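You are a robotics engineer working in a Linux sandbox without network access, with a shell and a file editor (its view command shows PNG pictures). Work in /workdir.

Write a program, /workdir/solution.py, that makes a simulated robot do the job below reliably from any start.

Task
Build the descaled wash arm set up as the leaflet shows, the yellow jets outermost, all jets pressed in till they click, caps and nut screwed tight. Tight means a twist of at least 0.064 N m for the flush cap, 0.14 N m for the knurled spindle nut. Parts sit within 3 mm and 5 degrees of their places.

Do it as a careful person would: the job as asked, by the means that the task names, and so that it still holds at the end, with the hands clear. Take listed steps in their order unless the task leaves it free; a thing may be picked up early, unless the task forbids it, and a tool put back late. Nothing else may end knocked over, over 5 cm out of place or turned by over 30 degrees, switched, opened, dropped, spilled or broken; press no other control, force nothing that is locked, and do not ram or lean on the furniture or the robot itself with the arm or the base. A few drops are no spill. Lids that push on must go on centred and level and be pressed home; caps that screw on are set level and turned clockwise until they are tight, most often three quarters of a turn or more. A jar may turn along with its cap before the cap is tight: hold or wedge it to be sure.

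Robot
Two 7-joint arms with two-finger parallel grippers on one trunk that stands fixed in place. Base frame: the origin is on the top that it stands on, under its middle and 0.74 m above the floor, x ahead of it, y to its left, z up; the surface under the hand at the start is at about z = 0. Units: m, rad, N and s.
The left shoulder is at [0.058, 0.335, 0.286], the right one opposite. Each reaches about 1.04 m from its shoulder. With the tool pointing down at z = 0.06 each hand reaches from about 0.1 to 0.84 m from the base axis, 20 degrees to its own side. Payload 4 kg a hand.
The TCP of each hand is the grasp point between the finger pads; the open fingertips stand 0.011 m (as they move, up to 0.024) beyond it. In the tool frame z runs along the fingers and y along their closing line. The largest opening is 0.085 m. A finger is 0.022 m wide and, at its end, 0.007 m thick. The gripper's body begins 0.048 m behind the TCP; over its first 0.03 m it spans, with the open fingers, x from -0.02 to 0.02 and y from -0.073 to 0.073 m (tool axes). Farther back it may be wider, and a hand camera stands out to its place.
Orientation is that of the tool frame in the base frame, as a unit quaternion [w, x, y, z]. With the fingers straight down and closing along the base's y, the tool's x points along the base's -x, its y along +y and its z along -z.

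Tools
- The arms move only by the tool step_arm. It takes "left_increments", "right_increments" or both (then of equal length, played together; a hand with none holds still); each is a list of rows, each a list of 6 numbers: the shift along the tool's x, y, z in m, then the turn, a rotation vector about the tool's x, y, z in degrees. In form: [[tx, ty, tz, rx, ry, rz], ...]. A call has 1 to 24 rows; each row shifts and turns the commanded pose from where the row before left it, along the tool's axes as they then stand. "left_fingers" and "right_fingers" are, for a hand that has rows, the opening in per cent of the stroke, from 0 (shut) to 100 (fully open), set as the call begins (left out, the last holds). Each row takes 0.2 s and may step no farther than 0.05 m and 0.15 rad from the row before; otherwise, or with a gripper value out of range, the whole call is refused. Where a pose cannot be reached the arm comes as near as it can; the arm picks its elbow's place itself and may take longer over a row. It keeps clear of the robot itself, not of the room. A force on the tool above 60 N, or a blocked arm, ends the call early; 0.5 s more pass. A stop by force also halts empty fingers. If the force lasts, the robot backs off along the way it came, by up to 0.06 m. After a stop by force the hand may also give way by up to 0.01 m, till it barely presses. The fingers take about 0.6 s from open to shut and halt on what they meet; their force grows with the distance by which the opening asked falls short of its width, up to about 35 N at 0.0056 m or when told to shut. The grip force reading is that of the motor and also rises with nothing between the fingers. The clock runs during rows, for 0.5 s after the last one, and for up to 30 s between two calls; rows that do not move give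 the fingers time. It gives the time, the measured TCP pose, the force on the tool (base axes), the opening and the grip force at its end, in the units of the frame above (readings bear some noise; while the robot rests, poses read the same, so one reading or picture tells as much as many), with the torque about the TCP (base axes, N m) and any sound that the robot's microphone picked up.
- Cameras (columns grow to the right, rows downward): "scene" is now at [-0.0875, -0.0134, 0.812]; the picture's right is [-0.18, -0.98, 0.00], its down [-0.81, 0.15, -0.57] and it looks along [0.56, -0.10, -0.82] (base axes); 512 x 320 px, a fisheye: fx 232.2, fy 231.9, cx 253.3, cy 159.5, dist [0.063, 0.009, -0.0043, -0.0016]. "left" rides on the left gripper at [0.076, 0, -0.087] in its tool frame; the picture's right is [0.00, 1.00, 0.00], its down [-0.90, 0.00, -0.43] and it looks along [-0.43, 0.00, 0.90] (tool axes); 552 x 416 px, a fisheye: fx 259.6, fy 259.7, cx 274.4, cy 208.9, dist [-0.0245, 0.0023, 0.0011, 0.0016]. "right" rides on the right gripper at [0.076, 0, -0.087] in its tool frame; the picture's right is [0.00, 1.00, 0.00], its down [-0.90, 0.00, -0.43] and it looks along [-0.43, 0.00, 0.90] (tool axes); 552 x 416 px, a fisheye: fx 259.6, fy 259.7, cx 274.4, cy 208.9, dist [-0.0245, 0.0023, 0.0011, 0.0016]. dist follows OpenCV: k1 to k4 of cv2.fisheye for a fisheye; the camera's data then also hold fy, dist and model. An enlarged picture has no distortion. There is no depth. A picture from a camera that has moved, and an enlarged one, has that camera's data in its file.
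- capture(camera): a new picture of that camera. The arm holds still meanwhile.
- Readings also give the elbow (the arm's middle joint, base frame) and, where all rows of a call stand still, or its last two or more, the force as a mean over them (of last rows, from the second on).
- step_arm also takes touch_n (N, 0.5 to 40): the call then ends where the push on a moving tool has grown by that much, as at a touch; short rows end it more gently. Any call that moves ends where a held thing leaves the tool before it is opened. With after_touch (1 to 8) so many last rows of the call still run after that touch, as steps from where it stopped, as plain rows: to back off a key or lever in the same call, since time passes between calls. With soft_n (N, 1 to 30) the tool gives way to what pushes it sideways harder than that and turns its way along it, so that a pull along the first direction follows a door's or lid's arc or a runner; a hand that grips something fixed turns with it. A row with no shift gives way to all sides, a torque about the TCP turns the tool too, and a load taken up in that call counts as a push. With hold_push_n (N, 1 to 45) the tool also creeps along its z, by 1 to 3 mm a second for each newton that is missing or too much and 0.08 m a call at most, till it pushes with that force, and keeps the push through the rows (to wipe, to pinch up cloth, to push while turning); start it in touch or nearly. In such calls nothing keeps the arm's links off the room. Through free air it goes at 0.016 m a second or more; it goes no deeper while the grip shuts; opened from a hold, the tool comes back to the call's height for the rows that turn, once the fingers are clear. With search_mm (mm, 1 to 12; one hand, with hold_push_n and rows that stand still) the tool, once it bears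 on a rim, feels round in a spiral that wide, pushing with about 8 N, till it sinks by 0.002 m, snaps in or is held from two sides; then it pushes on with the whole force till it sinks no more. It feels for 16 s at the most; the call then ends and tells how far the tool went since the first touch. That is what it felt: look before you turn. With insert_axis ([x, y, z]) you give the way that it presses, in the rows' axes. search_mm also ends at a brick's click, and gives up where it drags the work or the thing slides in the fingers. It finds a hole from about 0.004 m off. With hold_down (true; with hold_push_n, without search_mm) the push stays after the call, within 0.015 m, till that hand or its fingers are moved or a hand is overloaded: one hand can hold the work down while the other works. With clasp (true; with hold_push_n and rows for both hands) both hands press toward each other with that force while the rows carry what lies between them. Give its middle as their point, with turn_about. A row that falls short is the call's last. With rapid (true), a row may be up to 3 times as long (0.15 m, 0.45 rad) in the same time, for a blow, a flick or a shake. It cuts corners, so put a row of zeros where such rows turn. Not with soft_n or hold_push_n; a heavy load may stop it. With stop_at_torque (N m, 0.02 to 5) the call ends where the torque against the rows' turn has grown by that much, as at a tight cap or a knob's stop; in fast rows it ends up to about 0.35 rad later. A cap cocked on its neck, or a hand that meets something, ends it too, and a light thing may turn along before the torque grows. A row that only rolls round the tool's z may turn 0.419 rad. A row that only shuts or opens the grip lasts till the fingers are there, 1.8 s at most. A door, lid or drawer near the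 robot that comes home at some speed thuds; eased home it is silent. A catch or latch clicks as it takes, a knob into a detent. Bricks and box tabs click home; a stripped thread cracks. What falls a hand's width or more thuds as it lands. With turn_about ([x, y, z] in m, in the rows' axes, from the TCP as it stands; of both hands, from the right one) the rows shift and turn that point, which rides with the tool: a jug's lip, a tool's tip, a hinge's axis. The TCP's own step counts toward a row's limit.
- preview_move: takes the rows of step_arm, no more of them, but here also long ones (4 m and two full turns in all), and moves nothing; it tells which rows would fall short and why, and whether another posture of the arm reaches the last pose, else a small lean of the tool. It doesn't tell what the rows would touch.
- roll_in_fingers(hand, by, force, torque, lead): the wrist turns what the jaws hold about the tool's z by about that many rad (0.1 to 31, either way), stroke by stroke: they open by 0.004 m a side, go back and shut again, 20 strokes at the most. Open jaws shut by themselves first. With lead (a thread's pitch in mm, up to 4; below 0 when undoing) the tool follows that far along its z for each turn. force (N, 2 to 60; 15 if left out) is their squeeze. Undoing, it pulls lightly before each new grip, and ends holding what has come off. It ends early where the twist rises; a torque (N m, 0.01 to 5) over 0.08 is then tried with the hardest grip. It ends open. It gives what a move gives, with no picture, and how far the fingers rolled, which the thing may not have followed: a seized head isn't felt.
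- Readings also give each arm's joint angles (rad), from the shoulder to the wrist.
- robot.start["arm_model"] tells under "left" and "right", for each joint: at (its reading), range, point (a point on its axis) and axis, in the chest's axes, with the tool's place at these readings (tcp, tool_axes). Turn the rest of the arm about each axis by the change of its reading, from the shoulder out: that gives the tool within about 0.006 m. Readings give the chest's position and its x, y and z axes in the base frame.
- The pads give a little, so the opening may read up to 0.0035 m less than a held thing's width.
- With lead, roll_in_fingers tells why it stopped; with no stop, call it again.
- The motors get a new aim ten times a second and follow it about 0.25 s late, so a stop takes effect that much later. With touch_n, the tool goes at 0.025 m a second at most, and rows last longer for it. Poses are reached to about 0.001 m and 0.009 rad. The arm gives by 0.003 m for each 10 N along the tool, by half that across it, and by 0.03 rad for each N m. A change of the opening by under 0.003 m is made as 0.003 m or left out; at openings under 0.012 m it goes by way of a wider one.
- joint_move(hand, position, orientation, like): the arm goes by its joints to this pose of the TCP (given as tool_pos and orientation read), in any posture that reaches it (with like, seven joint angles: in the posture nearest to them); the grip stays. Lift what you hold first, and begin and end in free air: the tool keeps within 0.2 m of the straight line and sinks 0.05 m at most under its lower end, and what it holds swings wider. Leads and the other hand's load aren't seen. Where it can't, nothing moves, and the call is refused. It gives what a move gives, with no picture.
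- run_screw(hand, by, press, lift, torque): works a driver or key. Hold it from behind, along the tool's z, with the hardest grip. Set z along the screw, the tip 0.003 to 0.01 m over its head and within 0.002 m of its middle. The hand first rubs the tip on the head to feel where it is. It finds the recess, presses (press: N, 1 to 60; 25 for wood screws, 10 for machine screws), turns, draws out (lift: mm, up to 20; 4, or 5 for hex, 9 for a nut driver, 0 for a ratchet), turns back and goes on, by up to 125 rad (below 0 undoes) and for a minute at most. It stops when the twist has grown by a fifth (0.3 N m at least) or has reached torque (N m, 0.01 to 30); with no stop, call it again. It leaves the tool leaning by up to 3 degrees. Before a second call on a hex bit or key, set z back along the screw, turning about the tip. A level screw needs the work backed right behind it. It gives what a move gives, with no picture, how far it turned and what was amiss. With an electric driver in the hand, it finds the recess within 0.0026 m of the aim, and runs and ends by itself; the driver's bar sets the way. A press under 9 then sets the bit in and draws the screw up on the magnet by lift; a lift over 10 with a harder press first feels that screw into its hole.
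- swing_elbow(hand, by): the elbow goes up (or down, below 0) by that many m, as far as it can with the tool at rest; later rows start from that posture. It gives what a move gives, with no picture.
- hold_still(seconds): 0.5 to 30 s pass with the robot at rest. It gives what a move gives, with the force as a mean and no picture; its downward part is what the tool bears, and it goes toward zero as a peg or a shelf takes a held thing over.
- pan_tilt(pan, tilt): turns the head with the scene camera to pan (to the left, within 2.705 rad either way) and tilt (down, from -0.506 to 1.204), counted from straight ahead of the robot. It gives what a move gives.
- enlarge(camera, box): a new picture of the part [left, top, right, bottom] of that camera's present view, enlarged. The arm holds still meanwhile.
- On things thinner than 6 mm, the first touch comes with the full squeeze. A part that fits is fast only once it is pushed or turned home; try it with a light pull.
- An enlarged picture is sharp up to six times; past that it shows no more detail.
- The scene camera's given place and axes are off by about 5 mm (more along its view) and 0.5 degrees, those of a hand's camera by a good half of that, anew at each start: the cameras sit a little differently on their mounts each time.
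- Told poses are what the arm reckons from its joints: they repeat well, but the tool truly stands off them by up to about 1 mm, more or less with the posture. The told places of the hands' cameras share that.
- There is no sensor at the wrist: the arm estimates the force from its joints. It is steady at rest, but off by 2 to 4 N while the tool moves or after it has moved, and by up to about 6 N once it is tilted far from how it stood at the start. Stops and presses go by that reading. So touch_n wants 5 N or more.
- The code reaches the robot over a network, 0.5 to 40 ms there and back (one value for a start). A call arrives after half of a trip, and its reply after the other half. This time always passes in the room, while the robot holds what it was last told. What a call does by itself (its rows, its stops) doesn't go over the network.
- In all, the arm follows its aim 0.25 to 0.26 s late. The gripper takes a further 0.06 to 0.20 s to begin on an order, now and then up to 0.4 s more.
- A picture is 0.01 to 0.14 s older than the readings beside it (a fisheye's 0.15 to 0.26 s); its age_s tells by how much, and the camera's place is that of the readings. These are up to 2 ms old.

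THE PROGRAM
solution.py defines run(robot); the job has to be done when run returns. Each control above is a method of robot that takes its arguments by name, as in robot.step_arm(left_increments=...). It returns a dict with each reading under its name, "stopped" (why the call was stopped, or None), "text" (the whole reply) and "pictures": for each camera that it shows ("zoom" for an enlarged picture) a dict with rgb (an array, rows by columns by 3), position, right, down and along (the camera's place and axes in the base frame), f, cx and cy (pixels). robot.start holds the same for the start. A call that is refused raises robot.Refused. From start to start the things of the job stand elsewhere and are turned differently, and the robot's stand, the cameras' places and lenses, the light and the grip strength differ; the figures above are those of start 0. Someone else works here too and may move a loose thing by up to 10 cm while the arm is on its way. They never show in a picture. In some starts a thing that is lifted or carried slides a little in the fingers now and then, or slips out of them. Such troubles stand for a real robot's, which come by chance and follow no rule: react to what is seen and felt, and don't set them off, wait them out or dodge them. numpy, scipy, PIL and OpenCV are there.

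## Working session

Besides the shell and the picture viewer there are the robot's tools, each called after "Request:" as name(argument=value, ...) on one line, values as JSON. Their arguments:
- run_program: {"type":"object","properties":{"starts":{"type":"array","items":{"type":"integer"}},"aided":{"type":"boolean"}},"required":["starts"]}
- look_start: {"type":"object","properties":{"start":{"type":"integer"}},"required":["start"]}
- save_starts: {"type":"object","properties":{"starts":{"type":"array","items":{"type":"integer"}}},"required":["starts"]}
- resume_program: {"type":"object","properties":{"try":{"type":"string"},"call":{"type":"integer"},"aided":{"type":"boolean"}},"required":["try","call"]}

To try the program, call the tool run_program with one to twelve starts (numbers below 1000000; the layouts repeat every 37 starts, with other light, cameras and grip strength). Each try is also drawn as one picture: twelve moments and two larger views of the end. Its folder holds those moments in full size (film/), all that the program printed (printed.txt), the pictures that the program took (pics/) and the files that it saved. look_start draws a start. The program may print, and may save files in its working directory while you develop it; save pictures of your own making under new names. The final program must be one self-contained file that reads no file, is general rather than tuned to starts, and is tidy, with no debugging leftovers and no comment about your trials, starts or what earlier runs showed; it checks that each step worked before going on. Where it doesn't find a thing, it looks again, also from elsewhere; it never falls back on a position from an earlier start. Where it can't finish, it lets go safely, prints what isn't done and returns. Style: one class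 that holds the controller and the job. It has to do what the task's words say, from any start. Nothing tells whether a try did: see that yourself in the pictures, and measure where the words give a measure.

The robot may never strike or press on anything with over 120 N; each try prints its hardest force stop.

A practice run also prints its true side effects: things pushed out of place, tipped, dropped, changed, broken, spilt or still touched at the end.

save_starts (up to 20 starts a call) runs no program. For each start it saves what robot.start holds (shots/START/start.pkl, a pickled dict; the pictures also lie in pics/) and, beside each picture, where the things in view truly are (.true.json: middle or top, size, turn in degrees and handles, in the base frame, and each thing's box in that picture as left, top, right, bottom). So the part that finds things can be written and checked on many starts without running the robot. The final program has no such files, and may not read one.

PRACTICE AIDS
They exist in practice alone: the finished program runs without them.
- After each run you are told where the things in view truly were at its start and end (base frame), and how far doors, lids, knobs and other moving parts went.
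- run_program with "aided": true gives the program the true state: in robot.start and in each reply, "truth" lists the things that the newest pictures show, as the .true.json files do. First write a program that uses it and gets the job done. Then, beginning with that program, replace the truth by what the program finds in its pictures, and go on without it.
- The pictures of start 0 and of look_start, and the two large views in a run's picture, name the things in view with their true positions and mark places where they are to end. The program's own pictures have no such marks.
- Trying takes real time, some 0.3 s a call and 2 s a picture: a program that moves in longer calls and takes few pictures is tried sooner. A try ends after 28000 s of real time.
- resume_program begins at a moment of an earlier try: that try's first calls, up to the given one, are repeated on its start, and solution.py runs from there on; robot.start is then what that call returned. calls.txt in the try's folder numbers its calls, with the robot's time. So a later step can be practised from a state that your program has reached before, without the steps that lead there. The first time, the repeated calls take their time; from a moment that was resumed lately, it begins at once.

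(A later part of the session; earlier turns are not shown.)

```bash
cd /workdir; ls; ls src dev; wc -l src/*; cat src/00_head.py
```

```text
dev
pics
pp
runs
shots
solution.py
src
start0
dev:
base.py
build.py
cal.pkl
cal.py
d1.py
e1.py
kin0.py
m1.py
m2.py
m3.py
meas.py
mech.py
mont.py
off.py
ortho.py
plates.pkl
truth.py

src:
00_head.py
10_kin.py
20_world.py
30_move.py
40_pic.py
41_look.py
42_fit.py
43_find.py
50_plan.py
  270 src/00_head.py
  108 src/10_kin.py
  118 src/20_world.py
  144 src/30_move.py
   91 src/40_pic.py
   49 src/41_look.py
  127 src/42_fit.py
  155 src/43_find.py
  149 src/50_plan.py
 1211 total
"""Builds the wash arm set on its spindle, in the order of the leaflet.

Lengths are in mm and poses are 4 x 4 matrices in the base frame. A part's frame has its origin in
the middle of its foot and z along its axis; a wash arm's y runs along its bar. The plate's frame
stands on the table under the spindle, with y along the plate and x toward the leaflet.
"""
import itertools
import math
from types import SimpleNamespace as Record

import cv2
import numpy as np
from scipy.optimize import least_squares
from scipy.sparse.csgraph import dijkstra
from scipy.spatial.transform import Rotation

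HANDS = ('left', 'right')
EX, EY, UP = np.eye(3)
FULL_OPENING = 85.0
FAR = 60.0  # gaps are not told apart beyond this

# Round parts. profile: (radius, height) from the foot to the top; circles: those that show as edges; band: the
# heights that the pads may hold; lowest: how far down the pads may reach when the part is set on its place.
JET = dict(profile=[(4, 0), (5, 1.3), (5, 9), (9.5, 9), (9.5, 21), (6, 26)], band=(10, 21), lowest=2.0,
           circles=[(4, 0), (9.5, 9), (9.5, 21), (6, 26), (2.75, 26)], bore=0, symmetric=False)
SHAPES = {
    'washer': Record(profile=[(15.9, 0), (15.9, 8)], circles=[(15.9, 0.2), (15.9, 7.9), (6.45, 0.5), (6.45, 7.5)],
                     band=(0.5, 7.5), lowest=1.3, bore=6.7, symmetric=True, count=2),
    'spacer': Record(profile=[(15.9, 0), (15.9, 24)], circles=[(15.9, 0.2), (15.9, 23.9), (6.5, 0.7), (6.5, 23.3)],
                     band=(6, 23.5), lowest=4.0, bore=6.8, symmetric=True, count=1),
    'bush': Record(profile=[(9.55, 0), (9.7, 18), (14.95, 18), (14.95, 27)], band=(18, 26.5), lowest=19.0, bore=7.1,
                   circles=[(9.55, 0.2), (14.95, 18.1), (14.95, 26.9), (6.7, 1.2), (6.7, 25.8)], symmetric=False, count=2),
    'cap': Record(profile=[(14.1, 0), (14.1, 16), (12, 18)], circles=[(14.1, 0.3), (14.1, 16), (12, 18), (8.5, 0)],
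                  band=(3, 16), lowest=3.0, bore=0, symmetric=False, count=2),
    'nut': Record(profile=[(16, 0), (16, 18.5), (5, 22)], circles=[(16, 0), (16, 18.5), (5.5, 0)], band=(3, 18.5),
                  lowest=3.0, bore=0, symmetric=False, count=1),
    'red jet': Record(count=4, **JET),
    'yellow jet': Record(count=2, **JET),
}
for _shape in SHAPES.values():
    _shape.radius, _shape.height = np.max(_shape.profile, axis=0)
    _shape.core = np.array([(0.75 * math.cos(turn) * np.interp(z, *np.transpose(_shape.profile)[::-1]),
                             0.75 * math.sin(turn) * np.interp(z, *np.transpose(_shape.profile)[::-1]), z)
                            for z in np.linspace(2, _shape.height - 2, 4) for turn in np.arange(8) * math.pi / 4])
HUES = {'red jet': 'red', 'yellow jet': 'yellow', 'bush': 'yellow', 'spacer': 'green', 'board': 'blue'}

# Wash arms: half length, half width and height of the bar, radius and height of the hub, and the
# studs (ports or nozzles) with their places along the bar, radius and top.
BARS = {
    'wide arm': Record(reach=200, side=18, deck=20, radius=23, height=23, studs=(52, 92, 132, 178), stud=9.5,
                       stud_top=30),
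    'thin arm': Record(reach=187, side=7, deck=15, radius=17, height=24, studs=(70, 115, 160), stud=5,
                       stud_top=21),
}
# The blue boards: the stretch of the plate's y in which each is sought, its half length and width, its blocks as
# x and y ranges and top, and its posts as x, y, radius and top.
BOARDS = [
    Record(zone=(-470, -140), size=(125, 62.5), blocks=[((-125, 125), (-62.5, 62.5), 8.5)],
           posts=[(x, y, 9, 19) for x in (-93, -31, 31) for y in (-30, 30)]),
    Record(zone=(140, 470), size=(125, 62.5), blocks=[((-125, 125), (-62.5, 62.5), 8.5)],
           posts=[(80, 32, 5.5, 24), (-80, -32, 5.5, 24)]),
    Record(zone=(-210, 210), size=(62, 110), posts=[],
           blocks=[((-60, 60), (-100, 100), 5), ((-65, 65), (90, 110), 14), ((-65, 65), (-110, -90), 14)]),
]
# The leaflet leans back from its lower edge. Its boldest print, as strokes from and to (up the sheet, along it).
LEAFLET_LEAN, LEAFLET_HEIGHT, LEAFLET_REACH = 29.0, 302.0, 211.0
LEAFLET_PRINT = [((40, -50), (40, -192)), ((60, -50), (60, -192)), ((58, 100), (23, -16)), ((288, 200), (288, 20)),
                 ((236, 197), (218, 134))]
HAND_OUTLINE = np.array([(0, 0, 0, 40), (0, 40, -55, 42), (0, -40, -55, 42), (0, 0, -110, 60), (75, 0, -105, 35),
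                         (50, 0, -152, 52), (0, 0, -200, 52), (0, 0, -260, 52)])  # spheres in the tool frame
MAST = np.array([(0, 0, 90), (-160, 0, 735)])  # the pole that bears the scene camera
SPINDLE_TOP, SHOULDER_TOP = 151.0, 30.0
LEFT_WALL, BACK_WALL, TABLE_EDGE = 595.0, 520.0, -300.0  # in the plate's frame


def unit(vector):
    vector = np.asarray(vector, float)
    return vector / np.maximum(np.linalg.norm(vector, axis=-1, keepdims=True), 1e-12)


def frame(origin=(0, 0, 0), axes=np.eye(3)):
    """Pose(s) from origin(s) and rotation(s)."""
    origin, axes = np.asarray(origin, float), np.asarray(axes, float)
    pose = np.zeros(np.broadcast_shapes(origin.shape[:-1], axes.shape[:-2]) + (4, 4))
    pose[..., :3, :3], pose[..., :3, 3], pose[..., 3, 3] = axes, origin, 1
    return pose


def turned(axis, degrees):
    """Pose(s) turned about an axis through the origin."""
    return frame(axes=Rotation.from_rotvec(np.multiply.outer(degrees, axis), degrees=True).as_matrix())


def raised(pose, height):
    return frame(np.multiply.outer(height, UP)) @ pose


def carry(pose, points):
    """Points given in a frame, in that frame's parent."""
    return np.asarray(points, float) @ np.swapaxes(pose[..., :3, :3], -1, -2) + (
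        pose[:3, 3] if pose.ndim == 2 else pose[..., None, :3, 3])


def along(origin, axis):
    """Frame with z on the axis and x as far up as it can be."""
    axis = unit(axis)
    side = unit(np.cross(axis, UP if abs(axis[2]) < 0.9999 else EX))
    return frame(origin, np.column_stack([np.cross(side, axis), side, axis]))


def table_grid(pose, x, y, pitch, height):
    """Level grid of points in a frame; rows run along its x, columns along its y."""
    return carry(pose, np.stack(np.meshgrid(np.arange(*x, pitch), np.arange(*y, pitch), [height], indexing='ij'),
                                axis=-1)[:, :, 0])


def angle_between(first, second):
    return np.degrees(np.arccos(np.clip(np.sum(unit(first) * unit(second), axis=-1), -1, 1)))


def block(pose, x, y, z, rounding=0.0):
    """Solid that spans the given (from, to) ranges in a frame, with rounded upright edges."""
    spans = np.sort([x, y, z]).astype(float)
    centre, half = carry(pose, spans.mean(axis=1)), np.ptp(spans, axis=1) / 2
    extent = np.abs(pose[:3, :3]) @ half
    return Record(centre=centre, axes=pose[:3, :3], half=half - (rounding, rounding, 0), rounding=rounding,
                  low=centre - extent, high=centre + extent)


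def post(pose, x, y, radius, z):
    return block(pose, (x - radius, x + radius), (y - radius, y + radius), z, radius)


def solid_distance(solid, points):
    x, y, z = (np.abs((points - solid.centre) @ solid.axes) - solid.half).T
    flat = np.hypot(np.maximum(x, 0), np.maximum(y, 0)) + np.minimum(np.maximum(x, y), 0) - solid.rounding
    return np.hypot(np.maximum(flat, 0), np.maximum(z, 0)) + np.minimum(np.maximum(flat, z), 0)


def sphere_gaps(centres, radii, solids, far=FAR):
    """Gap from each sphere to the nearest solid."""
    points, radii = centres.reshape(-1, 3), np.broadcast_to(radii, centres.shape[:-1]).ravel()
    gaps = np.full(len(points), far)
    if len(points):
        low, high = points.T - (radii + far), points.T + (radii + far)
        least, most = low.min(axis=1), high.max(axis=1)
        for solid in solids:
            if (least < solid.high).all() and (most > solid.low).all():
                near = np.flatnonzero(low[2] < solid.high[2])
                for k in (1, 0):
                    near = near[(low[k, near] < solid.high[k]) & (high[k, near] > solid.low[k])]
                gaps[near] = np.minimum(gaps[near], solid_distance(solid, points[near]) - radii[near])
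    return gaps.reshape(centres.shape[:-1])


def segment_distance(points, start, end):
    run, offset = end - start, points - start
    share = np.clip(np.sum(offset * run, axis=-1) / np.maximum(np.sum(run * run, axis=-1), 1e-9), 0, 1)
    return np.linalg.norm(offset - share[..., None] * run, axis=-1)


def fingertip(opening):
    """How far the fingertips stand beyond the TCP."""
    return math.sqrt(57.05 ** 2 - (opening / 2 - 5) ** 2) - 32.3


def hand_spheres(opening):
    """The fingers and the rest of the hand as spheres (x, y, z, radius) in the tool frame."""
    tip, face = fingertip(opening), opening / 2
    finger = [(x, face + 3.5, tip - z, 3.5) for x in (-7.5, -2.5, 2.5, 7.5) for z in (3.5, 9, 15, 22, 30)]
    finger += [(x, face + y, tip - 0.5, 0.5) for x in (-10.5, 0, 10.5) for y in (0.5, 6.5)]
    finger += [(0, face + 6.5, tip - z, 7) for z in (13, 21, 29)]
    finger += [(x, face + 12, tip - 7, 1) for x in (-6, 6)]
    side = [(x, y, z, 9) for x in (-12.5, 0, 12.5) for y, z in np.linspace((14, -75), (face + 8, tip - 44), 5)]
    side += [(0, y, z, 15) for y, z in np.linspace((face + 18, tip - 50), (51, -80), 3)]
    side += [(0, 34, -84, 17), (0, 14, -62, 16), (0, 26, -68, 16), (0, 14, -85, 22)]
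    side += [(-47, 8, -91, 13), (-47, 8, -110, 13), (-30, 8, -91, 13), (62, 30, -152, 22), (24, 14, -112, 14),
             (-24, 14, -112, 14), (0, 27, -112, 14)]
    middle = [(0, 0, -62, 16), (28, 0, -112, 14), (80, 0, -98, 26), (55, 0, -118, 20), (62, 0, -152, 22),
              (0, 0, -140, 44), (0, 0, -175, 50), (0, 0, -215, 52), (0, 0, -260, 54), (0, 0, -309, 62)]
    mirror = (1, -1, 1, 1)
    return np.vstack([finger, np.multiply(finger, mirror)]), np.vstack([side, np.multiply(side, mirror), middle])


def lathe(profile, circles, x=0, y=0, bore=0):
    """Round piece of a figure, with the circles that show on it; both as (radius, height)."""
    return Record(profile=np.array(profile, float), circles=circles, spot=np.array([x, y, 0.0]), bore=bore)


def figure(pitch, lathes, box=None, rounding=0.0):
    """What a thing looks like: round pieces and perhaps a box with rounded edges. Its circles are kept as points,
    pitch apart, each with the circle's direction there."""
    circles = []
    for piece in lathes:
        for radius, height in piece.circles:
            out = turned(UP, np.linspace(0, 360, 8 + round(6 * radius / pitch), endpoint=False))[:, :3, 0]
            circles.append(np.hstack([piece.spot + radius * out + height * UP, np.cross(UP, out)]))
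    height = max(piece.profile[-1, 1] for piece in lathes)
    return Record(pitch=pitch, lathes=lathes, circles=np.vstack(circles), height=height, rounding=rounding,
                  box=box and np.array(box, float) + (rounding, -rounding))


def strokes(start, end, pitch):
    """Points along a line, each with the line's direction."""
    count = max(1, round(np.linalg.norm(end - start) / pitch))
    return np.hstack([start + np.outer(np.arange(0.5, count) / count, end - start),
                      np.tile(unit(end - start), (count, 1))])


def outlines(thing, eye):
    """Yields the straight outlines of a figure, as seen from a place in its frame."""
    for piece in thing.lathes:
        x, y, z = eye - piece.spot
        for (lower, low), (upper, high) in zip(piece.profile, piece.profile[1:]):
            cos = (lower + (upper - lower) * (z - low) / (high - low)) / (math.hypot(x, y) + 1e-9) if high > low else 1
            for turn in math.atan2(y, x) + math.acos(cos) * np.array([-1, 1]) if abs(cos) < 1 else ():
                out = np.array([math.cos(turn), math.sin(turn), 0])
                yield strokes(piece.spot + lower * out + low * UP, piece.spot + upper * out + high * UP, thing.pitch)
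    if thing.box is not None:
        middle = thing.box.mean(axis=1)
        for start, end in itertools.combinations(np.array(list(itertools.product(*thing.box))), 2):
            faces = np.sign((start + end) / 2 - middle)
            if np.count_nonzero(faces) == 2 and np.sum((eye - start) * faces > 0) == 1:
                out = unit(np.cross(end - start, eye - start))
                out *= thing.rounding * np.sign(out @ faces)
                yield strokes(start + out, end + out, 2 * thing.pitch)


def visible(thing, points, eye):
    """Which points of a figure it does not itself hide from a place in its frame."""
    rays = points[:, None] + unit(eye - points)[:, None] * (1.8 * thing.height * np.linspace(0.09, 1, 16)[:, None] ** 2)
    inside = np.zeros(rays.shape[:2], bool)
    if thing.box is not None:
        inside |= ((rays > thing.box[:, 0]) & (rays < thing.box[:, 1])).all(axis=2)
    for piece in thing.lathes:
        radii, heights = piece.profile.T
        out = np.hypot(*(rays - piece.spot).T[:2]).T
        inside |= (out >= piece.bore) & (out < np.interp(rays[..., 2], heights, radii, 0, 0) - 0.03)
    return ~inside.any(axis=1)


def visible_edges(thing, eye):
    edges = np.vstack([thing.circles, *outlines(thing, eye)])
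    edges = edges[visible(thing, edges[:, :3], eye)]
    return edges[:, :3], edges[:, 3:]


SIDES = list(itertools.product((-1, 1), repeat=2))
FIGURES = {kind: figure(1.5, [lathe(shape.profile, shape.circles, bore=shape.bore)]) for kind, shape in SHAPES.items()}
FIGURES['plate'] = figure(
    2, [lathe([(22, 18), (14, 19), (14, 30), (6, 30), (6, 136), (5, 136), (5, 151)], [(22, 18), (14, 30.1), (3.9, 151.3)])]
    + [lathe([(0, 10)], [(4.9, 11.7)], 24 * x, 185 * y) for x, y in SIDES], ((-35, 35), (-200, 200), (0, 10)), 2)
FIGURES['wide arm'] = figure(
    2.5, [lathe([(23, 0), (23, 23)], [(23, 23), (10.5, 23)])]
    + [lathe([(9.5, 20), (9.5, 30)], [(9.5, 30), (5.5, 30)], y=side * y) for side in (-1, 1) for y in (52, 92, 132)]
    + [lathe([(8.5, 20), (8.5, 29)], [(6, 29)], y=side * 178) for side in (-1, 1)],
    ((-18, 18), (-200, 200), (0, 20)), 2)
FIGURES['thin arm'] = figure(
    2.5, [lathe([(17, 0), (17, 24)], [(17, 24), (10.5, 24)])]
    + [lathe([(5, 15), (3, 21)], [(5, 16)], y=side * y) for side in (-1, 1) for y in (70, 115, 160)],
    ((-7, 7), (-187, 187), (0, 15)), 1)
TILTS = np.array([turned(UP, yaw) @ turned(EY, tilt) for tilt in range(0, 181, 15) for yaw in np.linspace(
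    0, 360, max(1, round(24 * math.sin(math.radians(tilt)))), endpoint=False)])
CAMERA = frame((76, 0, -87)) @ turned(EY, -25.5) @ turned(UP, 90)  # a hand camera in the tool frame


class Trouble(Exception):
    """A step did not work."""
```

```bash
cd /workdir; cat src/10_kin.py src/20_world.py src/30_move.py
```

```text
class WashArmJob:
    def __init__(self, robot):
        self.robot, self.state = robot, robot.start
        self.random = np.random.default_rng(0)
        self.arms = {hand: self.arm_geometry(hand) for hand in HANDS}
        self.mounts = {camera: np.eye(4) for camera in HANDS + ('scene',)}
        self.plate = None
        self.stand = [block(np.eye(4), (-3000, 3000), (-3000, 3000), (-100, 0)), post(np.eye(4), 0, 0, 47, (0, 80)),
                      block(np.eye(4), (-115, 70), (-38, 38), (70, 120)), post(np.eye(4), -120, 0, 100, (720, 920)),
                      post(along(MAST[0], MAST[1] - MAST[0]), 0, 0, 25, (0, 670))]
        self.stand += [post(np.eye(4), *arm.base[:2], 50, (0, 200)) for arm in self.arms.values()]
        self.room, self.fixtures, self.parts = [], [], []
        self.held, self.parked = None, None
        self.lenses = {camera: self.picture(camera, shot) for camera, shot in self.state['pictures'].items()}

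    # ---- Readings and kinematics

    def call(self, name, **arguments):
        reply = getattr(self.robot, name)(**arguments)
        if 'left_tool_pos' in reply:
            self.state = reply
        return reply

    def tool(self, hand):
        w, x, y, z = self.state[hand + '_orientation']
        return frame(np.multiply(self.state[hand + '_tool_pos'], 1000), Rotation.from_quat([x, y, z, w]).as_matrix())

    def joints(self, hand):
        return np.array(self.state[hand + '_joint angles'])

    def opening(self, hand):
        return min(self.state[hand + '_finger_gap'] * 1000, FULL_OPENING)

    def force(self, hand):
        return np.array(self.state[hand + '_ft_force'])

    def arm_geometry(self, hand):
        """The arm with all joints at zero, where it stands straight up."""
        model = self.state['arm_model'][hand]
        points = 1000 * (np.vstack([model['point'], model['tcp']]) + self.state['chest position'])
        axes = unit(model['axis'])
        for k, angle in enumerate(model['at']):
            back = Rotation.from_rotvec(-angle * axes[k])
            points[k + 1:] = points[k] + back.apply(points[k + 1:] - points[k])
            axes[k:] = back.apply(axes[k:])
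        return Record(base=points[0], links=np.diff(points, axis=0), signs=np.round(axes.sum(axis=1)),
                      limits=np.array(model['range']), shoulder=np.append(points[0, :2], points[1, 2]),
                      lengths=np.diff(points[[1, 3, 5, 7], 2]))

    def chain(self, hand, postures):
        """Tool poses, joint places and joint axes for rows of joint angles."""
        arm, count = self.arms[hand], len(postures)
        x, y, z = np.tile(np.eye(3)[:, None], (1, count, 1))
        place, places, axes = np.tile(arm.base, (count, 1)), [], []
        for k, link in enumerate(arm.links):
            angle = arm.signs[k] * postures[:, k, None]
            cos, sin = np.cos(angle), np.sin(angle)
            places.append(place)
            axes.append(arm.signs[k] * (y if k % 2 else z))
            if k % 2:
                z, x = cos * z + sin * x, cos * x - sin * z
            else:
                x, y = cos * x + sin * y, cos * y - sin * x
            place = place + x * link[0] + y * link[1] + z * link[2]
        return frame(place, np.stack([-x, -y, z], axis=-1)), np.stack(places, axis=1), np.stack(axes, axis=1)

    def follow(self, hand, postures, goals, rounds=4):
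        """The least joint motion to nearby tool poses, and whether it gets there."""
        for _ in range(rounds):
            poses, places, axes = self.chain(hand, postures)
            jacobian = np.concatenate([np.cross(axes, poses[:, None, :3, 3] - places) / 300, axes], axis=2)
            error = np.hstack([(goals[..., :3, 3] - poses[:, :3, 3]) / 300,
                               np.cross(poses[:, :3, :3], goals[..., :3, :3], axis=-2).sum(axis=2) / 2])
            normal = jacobian.transpose(0, 2, 1) @ jacobian + 1e-4 * np.eye(6)
            step = (jacobian @ np.linalg.solve(normal, error[..., None]))[..., 0]
            postures = postures + step / np.maximum(np.abs(step).max(axis=1, keepdims=True) / 0.4, 1)
        return postures, np.abs(error).max(axis=1) < 5e-3

    def rough_postures(self, hand, poses):
        """Joint angles all round the elbow's circle, for an arm without offsets, with each one's pose number."""
        arm = self.arms[hand]
        upper, fore, last = arm.lengths
        swivels = np.radians(np.arange(-105, 106, 15))
        line = poses[:, :3, 3] - last * poses[:, :3, 2] - arm.shoulder
        span = np.linalg.norm(line, axis=1)
        index = np.repeat(np.flatnonzero((span > 245) & (span < upper + fore - 4)), len(swivels))
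        swivel, line, span = np.resize(swivels, len(index))[:, None], line[index], span[index, None]
        ahead = line / span
        above = unit(UP - ahead * ahead[:, 2:])
        inner = (upper ** 2 - fore ** 2 + span ** 2) / (2 * span)
        elbow = ahead * inner + np.sqrt(upper ** 2 - inner ** 2) * (
            above * np.cos(swivel) + np.cross(ahead, above) * np.sin(swivel))
        first, second = unit(elbow), unit(line - elbow)
        hinge = unit(np.cross(first, second))
        shoulder = np.stack([np.cross(hinge, first), hinge, first], axis=2)
        wrist = np.stack([np.cross(hinge, second), hinge, second], axis=1) @ (poses[index, :3, :3] * (-1, -1, 1))

        def euler(turns):
            return [np.arctan2(turns[:, 1, 2], turns[:, 0, 2]), np.arccos(np.clip(turns[:, 2, 2], -1, 1)),
                    np.arctan2(turns[:, 2, 1], -turns[:, 2, 0])]
        angles = np.column_stack(euler(shoulder) + [np.radians(angle_between(first, second))] + euler(wrist))
        angles = np.vstack([angles, angles * (1, -1, 1, 1, 1, 1, 1) + (np.pi, 0, np.pi, 0, 0, 0, 0)])
        return (angles * arm.signs + np.pi) % (2 * np.pi) - np.pi, np.tile(index, 2)

    def slack(self, hand, postures):
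        limits = self.arms[hand].limits
        return np.minimum(postures - limits[:, 0], limits[:, 1] - postures)

    # ---- What is in the way

    def set_plate(self, plate):
        """The plate with its spindle and cradles, and the walls of the corner that it is bolted in."""
        self.plate = plate
        self.room = [block(plate, (-2000, 2000), (LEFT_WALL, 2000), (0, 2000)),
                     block(plate, (BACK_WALL, 2000), (-2000, 2000), (0, 2000)),
                     block(plate, (-35, 35), (-200, 200), (0, 10)), post(plate, 0, 0, 22, (0, 19)),
                     post(plate, 0, 0, 14, (0, SHOULDER_TOP)), post(plate, 0, 0, 6, (0, SPINDLE_TOP))]
        for x, y in SIDES:
            self.room += [block(plate, (0, 26.5 * x), (142 * y, 158 * y), (0, 38)),
                          block(plate, (19 * x, 26.5 * x), (142 * y, 158 * y), (0, 57)),
                          post(plate, 24 * x, 185 * y, 5, (0, 12))]

    @staticmethod
    def part_solids(kind, pose):
        if kind in BARS:
            bar = BARS[kind]
            studs = [post(pose, 0, sign * y, bar.stud, (0, bar.stud_top)) for y in bar.studs for sign in (-1, 1)]
            return studs + [block(pose, (-bar.side, bar.side), (-bar.reach, bar.reach), (0, bar.deck)),
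                            post(pose, 0, 0, bar.radius, (0, bar.height))]
        profile = SHAPES[kind].profile
        return [post(pose, 0, 0, radius, (low, high)) for (radius, low), (upper, high) in zip(profile, profile[1:])
                if high - low > 1]

    @staticmethod
    def part_spheres(kind):
        if kind in BARS:
            bar = BARS[kind]
            return np.array([(0, y, 12, bar.side + 6) for y in np.linspace(8 - bar.reach, bar.reach - 8, 27)]
                            + [(0, 0, 12, bar.radius + 3)])
        shape = SHAPES[kind]
        return np.array([(0, 0, shape.height / 2, math.hypot(shape.radius, shape.height / 2))])

    def solids(self, *but):
        """Everything known to stand on or around the table, but for the given parts and the held one."""
        but += (self.held.part,) if self.held else ()
        return self.stand + self.room + self.fixtures + [
            solid for part in self.parts if not any(part is other for other in but)
            for solid in self.part_solids(part.kind, part.pose)]

    def hand_gaps(self, poses, opening, solids):
        """Clearance of the fingers and of the rest of the hand."""
        return [sphere_gaps(carry(poses, spheres[:, :3]), spheres[:, 3], solids, far).min(axis=1)
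                for spheres, far in zip(hand_spheres(opening), (6.0, 25.0))]

    def capsules(self, hand):
        """An arm as it stands, as (start, end, radius)."""
        pose, places, _ = (value[0] for value in self.chain(hand, self.joints(hand)[None]))
        return [(places[0], places[1], 60), (places[1], places[3], 60), (places[3], places[5], 58),
                (places[5], carry(pose, (0, 0, -150)), 60), (*carry(pose, [(20, 0, -130), (0, 0, -40)]), 88)]

    def arm_gaps(self, hand, postures, solids, load=None, parked=True):
        """Spheres of the arm with the clearance of each: of the links from everything, of the hand and its load
        from the two arms. parked: the other arm will make way."""
        poses, places, _ = self.chain(hand, postures)
        shares = np.linspace(0, 1, 6)[:, None]
        links = np.concatenate([places[:, None, a] + shares * (places[:, None, b] - places[:, None, a])
                                for a, b in ((1, 3), (3, 5))], axis=1)[:, 2:]
        radii = np.array([58, 58, 58, 66, 66, 58, 54, 52, 52, 60])
        gaps = sphere_gaps(links, radii, [solid for solid in solids if solid.high[2] > 100 or solid.low[2] < -50])
        spheres = HAND_OUTLINE if load is None else np.vstack([HAND_OUTLINE, load])
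        centres = carry(poses, spheres[:, :3])
        own = [segment_distance(centres, places[:, None, a], places[:, None, b]) for a, b in ((0, 1), (1, 3))]
        gaps = np.hstack([gaps, np.minimum(*own) - spheres[:, 3] - 62])
        centres, radii = np.concatenate([links, centres], axis=1), np.append(radii, spheres[:, 3])
        for start, end, radius in self.capsules(HANDS[hand == 'left'])[:1 if parked else None]:
            gaps = np.minimum(gaps, segment_distance(centres, start, end) - radii - radius - 10)
        return centres, gaps

    def load_spheres(self, hand):
        if self.held is None or self.held.hand != hand:
            return None
        spheres = self.part_spheres(self.held.part.kind)
        return np.column_stack([carry(np.linalg.inv(self.held.grip), spheres[:, :3]), spheres[:, 3]])

    def travel_gaps(self, hand, postures, solids):
        """Spheres of the whole arm and its load with the clearance of each. A load has to stay over the table."""
        load = self.load_spheres(hand)
        fingers, body = hand_spheres(self.opening(hand))
        spheres = np.vstack([fingers[::3], body] + ([] if load is None else [load]))
        centres = carry(self.chain(hand, postures)[0], spheres[:, :3])
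        gaps = sphere_gaps(centres, spheres[:, 3], solids, 35.0)
        if load is not None:
            gaps[:, -1] = np.minimum(gaps[:, -1], carry(np.linalg.inv(self.plate), centres[:, -1])[:, 0] - TABLE_EDGE)
        links, link_gaps = self.arm_gaps(hand, postures, solids, load, parked=False)
        return np.concatenate([centres, links], axis=1), np.hstack([gaps, link_gaps])

    def posture_costs(self, hand, postures, solids):
        """How awkward postures are; infinite where they can't be used."""
        slack, gaps = self.slack(hand, postures), self.arm_gaps(hand, postures, solids)[1].min(axis=1)
        costs = 10 * np.sum(np.maximum((0.5, 0.3, 0.5, 0.25, 0.5, 0.25, 0.5) - slack, 0) ** 2, axis=1)
        costs += 2 * np.maximum(1 - gaps / 50, 0) ** 2 + 3 * np.maximum(0.45 - np.abs(postures[:, 5]), 0)
        costs += 0.3 * np.maximum(np.abs(postures[:, 1]) - 0.8, 0)
        return np.where((slack.min(axis=1) > 0.07) & (gaps > 0), costs, np.inf)

    def postures_for(self, hand, poses, costs, solids, rise=0.0, most=120):
        """Good postures for tool poses from which the tool can go straight up by rise, as arrays of pose
        numbers, joint angles at the top and costs."""
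        postures, index = self.rough_postures(hand, poses)
        usable = self.slack(hand, postures).min(axis=1) > 0
        postures, index = postures[usable], index[usable]
        rough = self.posture_costs(hand, postures, solids) + costs[index]
        order = np.argsort(rough)[:np.isfinite(rough).sum()]
        kinds = index[order] * 4 + 2 * (postures[order, 1] > 0) + (postures[order, 2] > 0)
        order = order[np.sort(np.unique(kinds, return_index=True)[1])][:most]
        postures, index = postures[order], index[order]
        worst, rise = np.zeros(len(index)), np.broadcast_to(rise, len(poses))[index]
        for share in np.linspace(0, 1, 1 + math.ceil(rise.max(initial=0) / 45)):
            postures, reached = self.follow(hand, postures, raised(poses[index], share * rise))
            worst = np.maximum(worst, np.where(reached, self.posture_costs(hand, postures, solids), np.inf))
        good = np.isfinite(worst)
        return index[good], postures[good], (worst + costs[index])[good]

    @staticmethod
    def joint_distance(first, second):
        return np.linalg.norm((first - second) * (1, 1.3, 0.8, 1, 0.6, 0.7, 0.3), axis=-1)

    # ---- Moving

    def leg_postures(self, start, end):
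        levers = (600, 700, 500, 600, 330, 350, 200 if self.held and self.held.part.kind in BARS else 90)
        return np.linspace(start, end, 3 + int(np.linalg.norm((end - start) * levers) / 14))

    def route(self, hand, goal):
        """Postures that lead to the goal along straight joint moves, clear of everything."""
        start, solids = self.joints(hand), self.solids()
        ends = np.array([start, goal])
        (end_centres, end_gaps), end_poses = self.travel_gaps(hand, ends, solids), self.chain(hand, ends)[0]

        def free(postures, margin):
            centres, gaps = self.travel_gaps(hand, postures, solids)
            relief = end_gaps - 3 + 0.12 * np.linalg.norm(centres[:, None] - end_centres, axis=3)
            return (gaps > np.minimum(margin, relief.min(axis=1))).all(axis=1)

        for margin, count, spread in ((28, 0, 0), (28, 40, 0.15), (20, 120, 0.4), (12, 300, 0.8), (6, 500, 1.3)):
            shares = np.append([0, 0, 1, 1], self.random.uniform(-0.05, 1.05, count))[:, None]
            nodes = start + shares * (goal - start)
            nodes[4:] += self.random.normal(0, spread, (count, 7))
            poses = self.chain(hand, nodes)[0]
            poses[:, 2, 3] = np.maximum(poses[:, 2, 3], end_poses[:, 2, 3].min()) + np.append(
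                [50, 120, 50, 120], self.random.uniform(0, 150 + 200 * spread, count))
            for _ in range(2):
                nodes = self.follow(hand, nodes, poses)[0]
            nodes = nodes[self.slack(hand, nodes).min(axis=1) > 0.1]
            nodes = np.vstack([ends, nodes[free(nodes, margin + 3)]])
            heights = self.chain(hand, nodes)[0][:, 2, 3]
            costs = self.joint_distance(nodes[:, None], nodes) + 0.3 + (0.004 if self.held else 0) * heights
            checked = set()
            while len(checked) < 60 + count:
                before = dijkstra(costs, indices=0, return_predecessors=True)[1]
                if before[1] < 0:
                    break
                path = [1]
                while path[0]:
                    path.insert(0, before[path[0]])
                for a, b in zip(path, path[1:]):
                    if (a, b) not in checked:
                        checked.add((a, b))
                        leg = self.leg_postures(nodes[a], nodes[b])
                        if not (free(leg[::4], margin).all() and free(leg, margin).all()):
                            costs[a, b] = costs[b, a] = np.inf
                            break
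                else:
                    return [posture for a, b in zip(path, path[1:])
                            for posture in self.split_leg(hand, nodes[a], nodes[b])]
        return None

    def split_leg(self, hand, start, end):
        """Cuts a joint move into pieces along which the tool stays near the straight line."""
        tips = self.chain(hand, np.linspace(start, end, 15))[0][:, :3, 3]
        if (np.abs(end - start).max() < 1.9 and segment_distance(tips, tips[0], tips[-1]).max() < 120
                and tips[:, 2].min() > tips[[0, -1], 2].min() - 25):
            return [end]
        middle = (start + end) / 2
        return self.split_leg(hand, start, middle) + self.split_leg(hand, middle, end)

    def travel(self, hand, goal):
        """Takes the arm to a posture through free air."""
        self.make_way(hand, goal)
        for _ in range(3):
            path = self.route(hand, goal)
            if path is None:
                break
            if all(self.joint_leg(hand, posture) for posture in path):
                return
        raise Trouble(f'the {hand} arm finds no way')

    def joint_leg(self, hand, posture):
        pose = self.chain(hand, posture[None])[0][0]
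        x, y, z, w = Rotation.from_matrix(pose[:3, :3]).as_quat().tolist()
        try:
            reply = self.call('joint_move', hand=hand, position=(pose[:3, 3] / 1000).tolist(),
                              orientation=[w, x, y, z], like=posture.tolist())
        except self.robot.Refused as refusal:
            self.log('refused', refusal)
            return False
        return not reply['stopped'] and np.abs(self.joints(hand) - posture).max() < 0.35

    def make_way(self, hand, goal):
        """Parks the other arm if it is near the way to a posture."""
        leg = np.linspace(self.joints(hand), goal, 12)
        poses, places, _ = self.chain(hand, leg)
        points = np.concatenate([places[:, 3:], poses[:, None, :3, 3]], axis=1)
        other = HANDS[hand == 'left']
        if self.parked != other and any((segment_distance(points, start, end) < radius + 280).any()
                                        for start, end, radius in self.capsules(other)[2:]):
            self.park(other)
        if self.parked == hand:
            self.parked = None

    def park(self, hand):
        """Takes an arm up and away from the work."""
        now, solids = self.joints(hand), self.solids()
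        goals = np.array([(swing, lean, twist, 1.3, 0, 1.6, roll) for swing in np.arange(-2.7, 2.8, 0.3)
                          for lean in (-0.3, 0, 0.3) for twist in np.arange(-2.4, 2.5, 0.4)
                          for roll in [np.clip(now[6], -2.5, 2.5)]])
        poses, places, _ = self.chain(hand, goals)
        rivals = [self.arms[HANDS[hand == 'left']].base, self.plate[:3, 3]]
        distance = sum(np.minimum(np.linalg.norm((points - rival)[:, :2], axis=1), 750)
                       for points in (poses[:, :3, 3], places[:, 3]) for rival in rivals)
        costs = 0.3 * self.joint_distance(goals, now) - distance / 150
        costs[self.travel_gaps(hand, goals, solids)[1].min(axis=1) < 34] = np.inf
        costs += self.posture_costs(hand, goals, solids)
        for goal in goals[np.argsort(costs)[:3]]:
            path = self.route(hand, goal)
            if path and all(self.joint_leg(hand, posture) for posture in path):
                self.parked = hand
                return

    def glide(self, hand, goal, stride=20.0, opening=None, **options):
        """Moves the tool straight to a pose, stride mm a row; gives the reason if the move is stopped."""
        start = self.tool(hand)
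        shift = goal[:3, 3] - start[:3, 3]
        turn = Rotation.from_matrix(start[:3, :3].T @ goal[:3, :3]).as_rotvec(degrees=True)
        count = max(1, math.ceil(max(np.linalg.norm(shift) / stride, np.linalg.norm(turn) / min(stride, 6))))
        rows = [np.append(shift @ (start @ turned(turn, k / count))[:3, :3] / 1000, turn) / count for k in range(count)]
        for k in range(0, count, 24):
            stopped = self.step(hand, rows[k:k + 24], opening, **options)['stopped']
            if stopped:
                return stopped
        return None

    def step(self, hand, rows, opening=None, **options):
        if opening is not None:
            options[hand + '_fingers'] = float(np.clip(100 * opening / FULL_OPENING, 0, 100))
        return self.call('step_arm', **{hand + '_increments': np.asarray(rows, float).tolist()}, **options)

    def set_fingers(self, hand, opening):
        return self.step(hand, np.zeros((3, 6)), opening)

    def settle(self, hand, goal):
        """Moves the tool to a pose in free air and takes out what is left of the error."""
        for _ in range(3):
            error = np.linalg.inv(self.tool(hand)) @ goal
            if np.linalg.norm(error[:3, 3]) < 0.35 and Rotation.from_matrix(error[:3, :3]).magnitude() < 0.006:
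                return
            if self.glide(hand, goal):
                raise Trouble(f'the {hand} hand was stopped')
        if np.linalg.norm(self.tool(hand)[:3, 3] - goal[:3, 3]) > 2:
            raise Trouble(f'the {hand} hand falls short')
```

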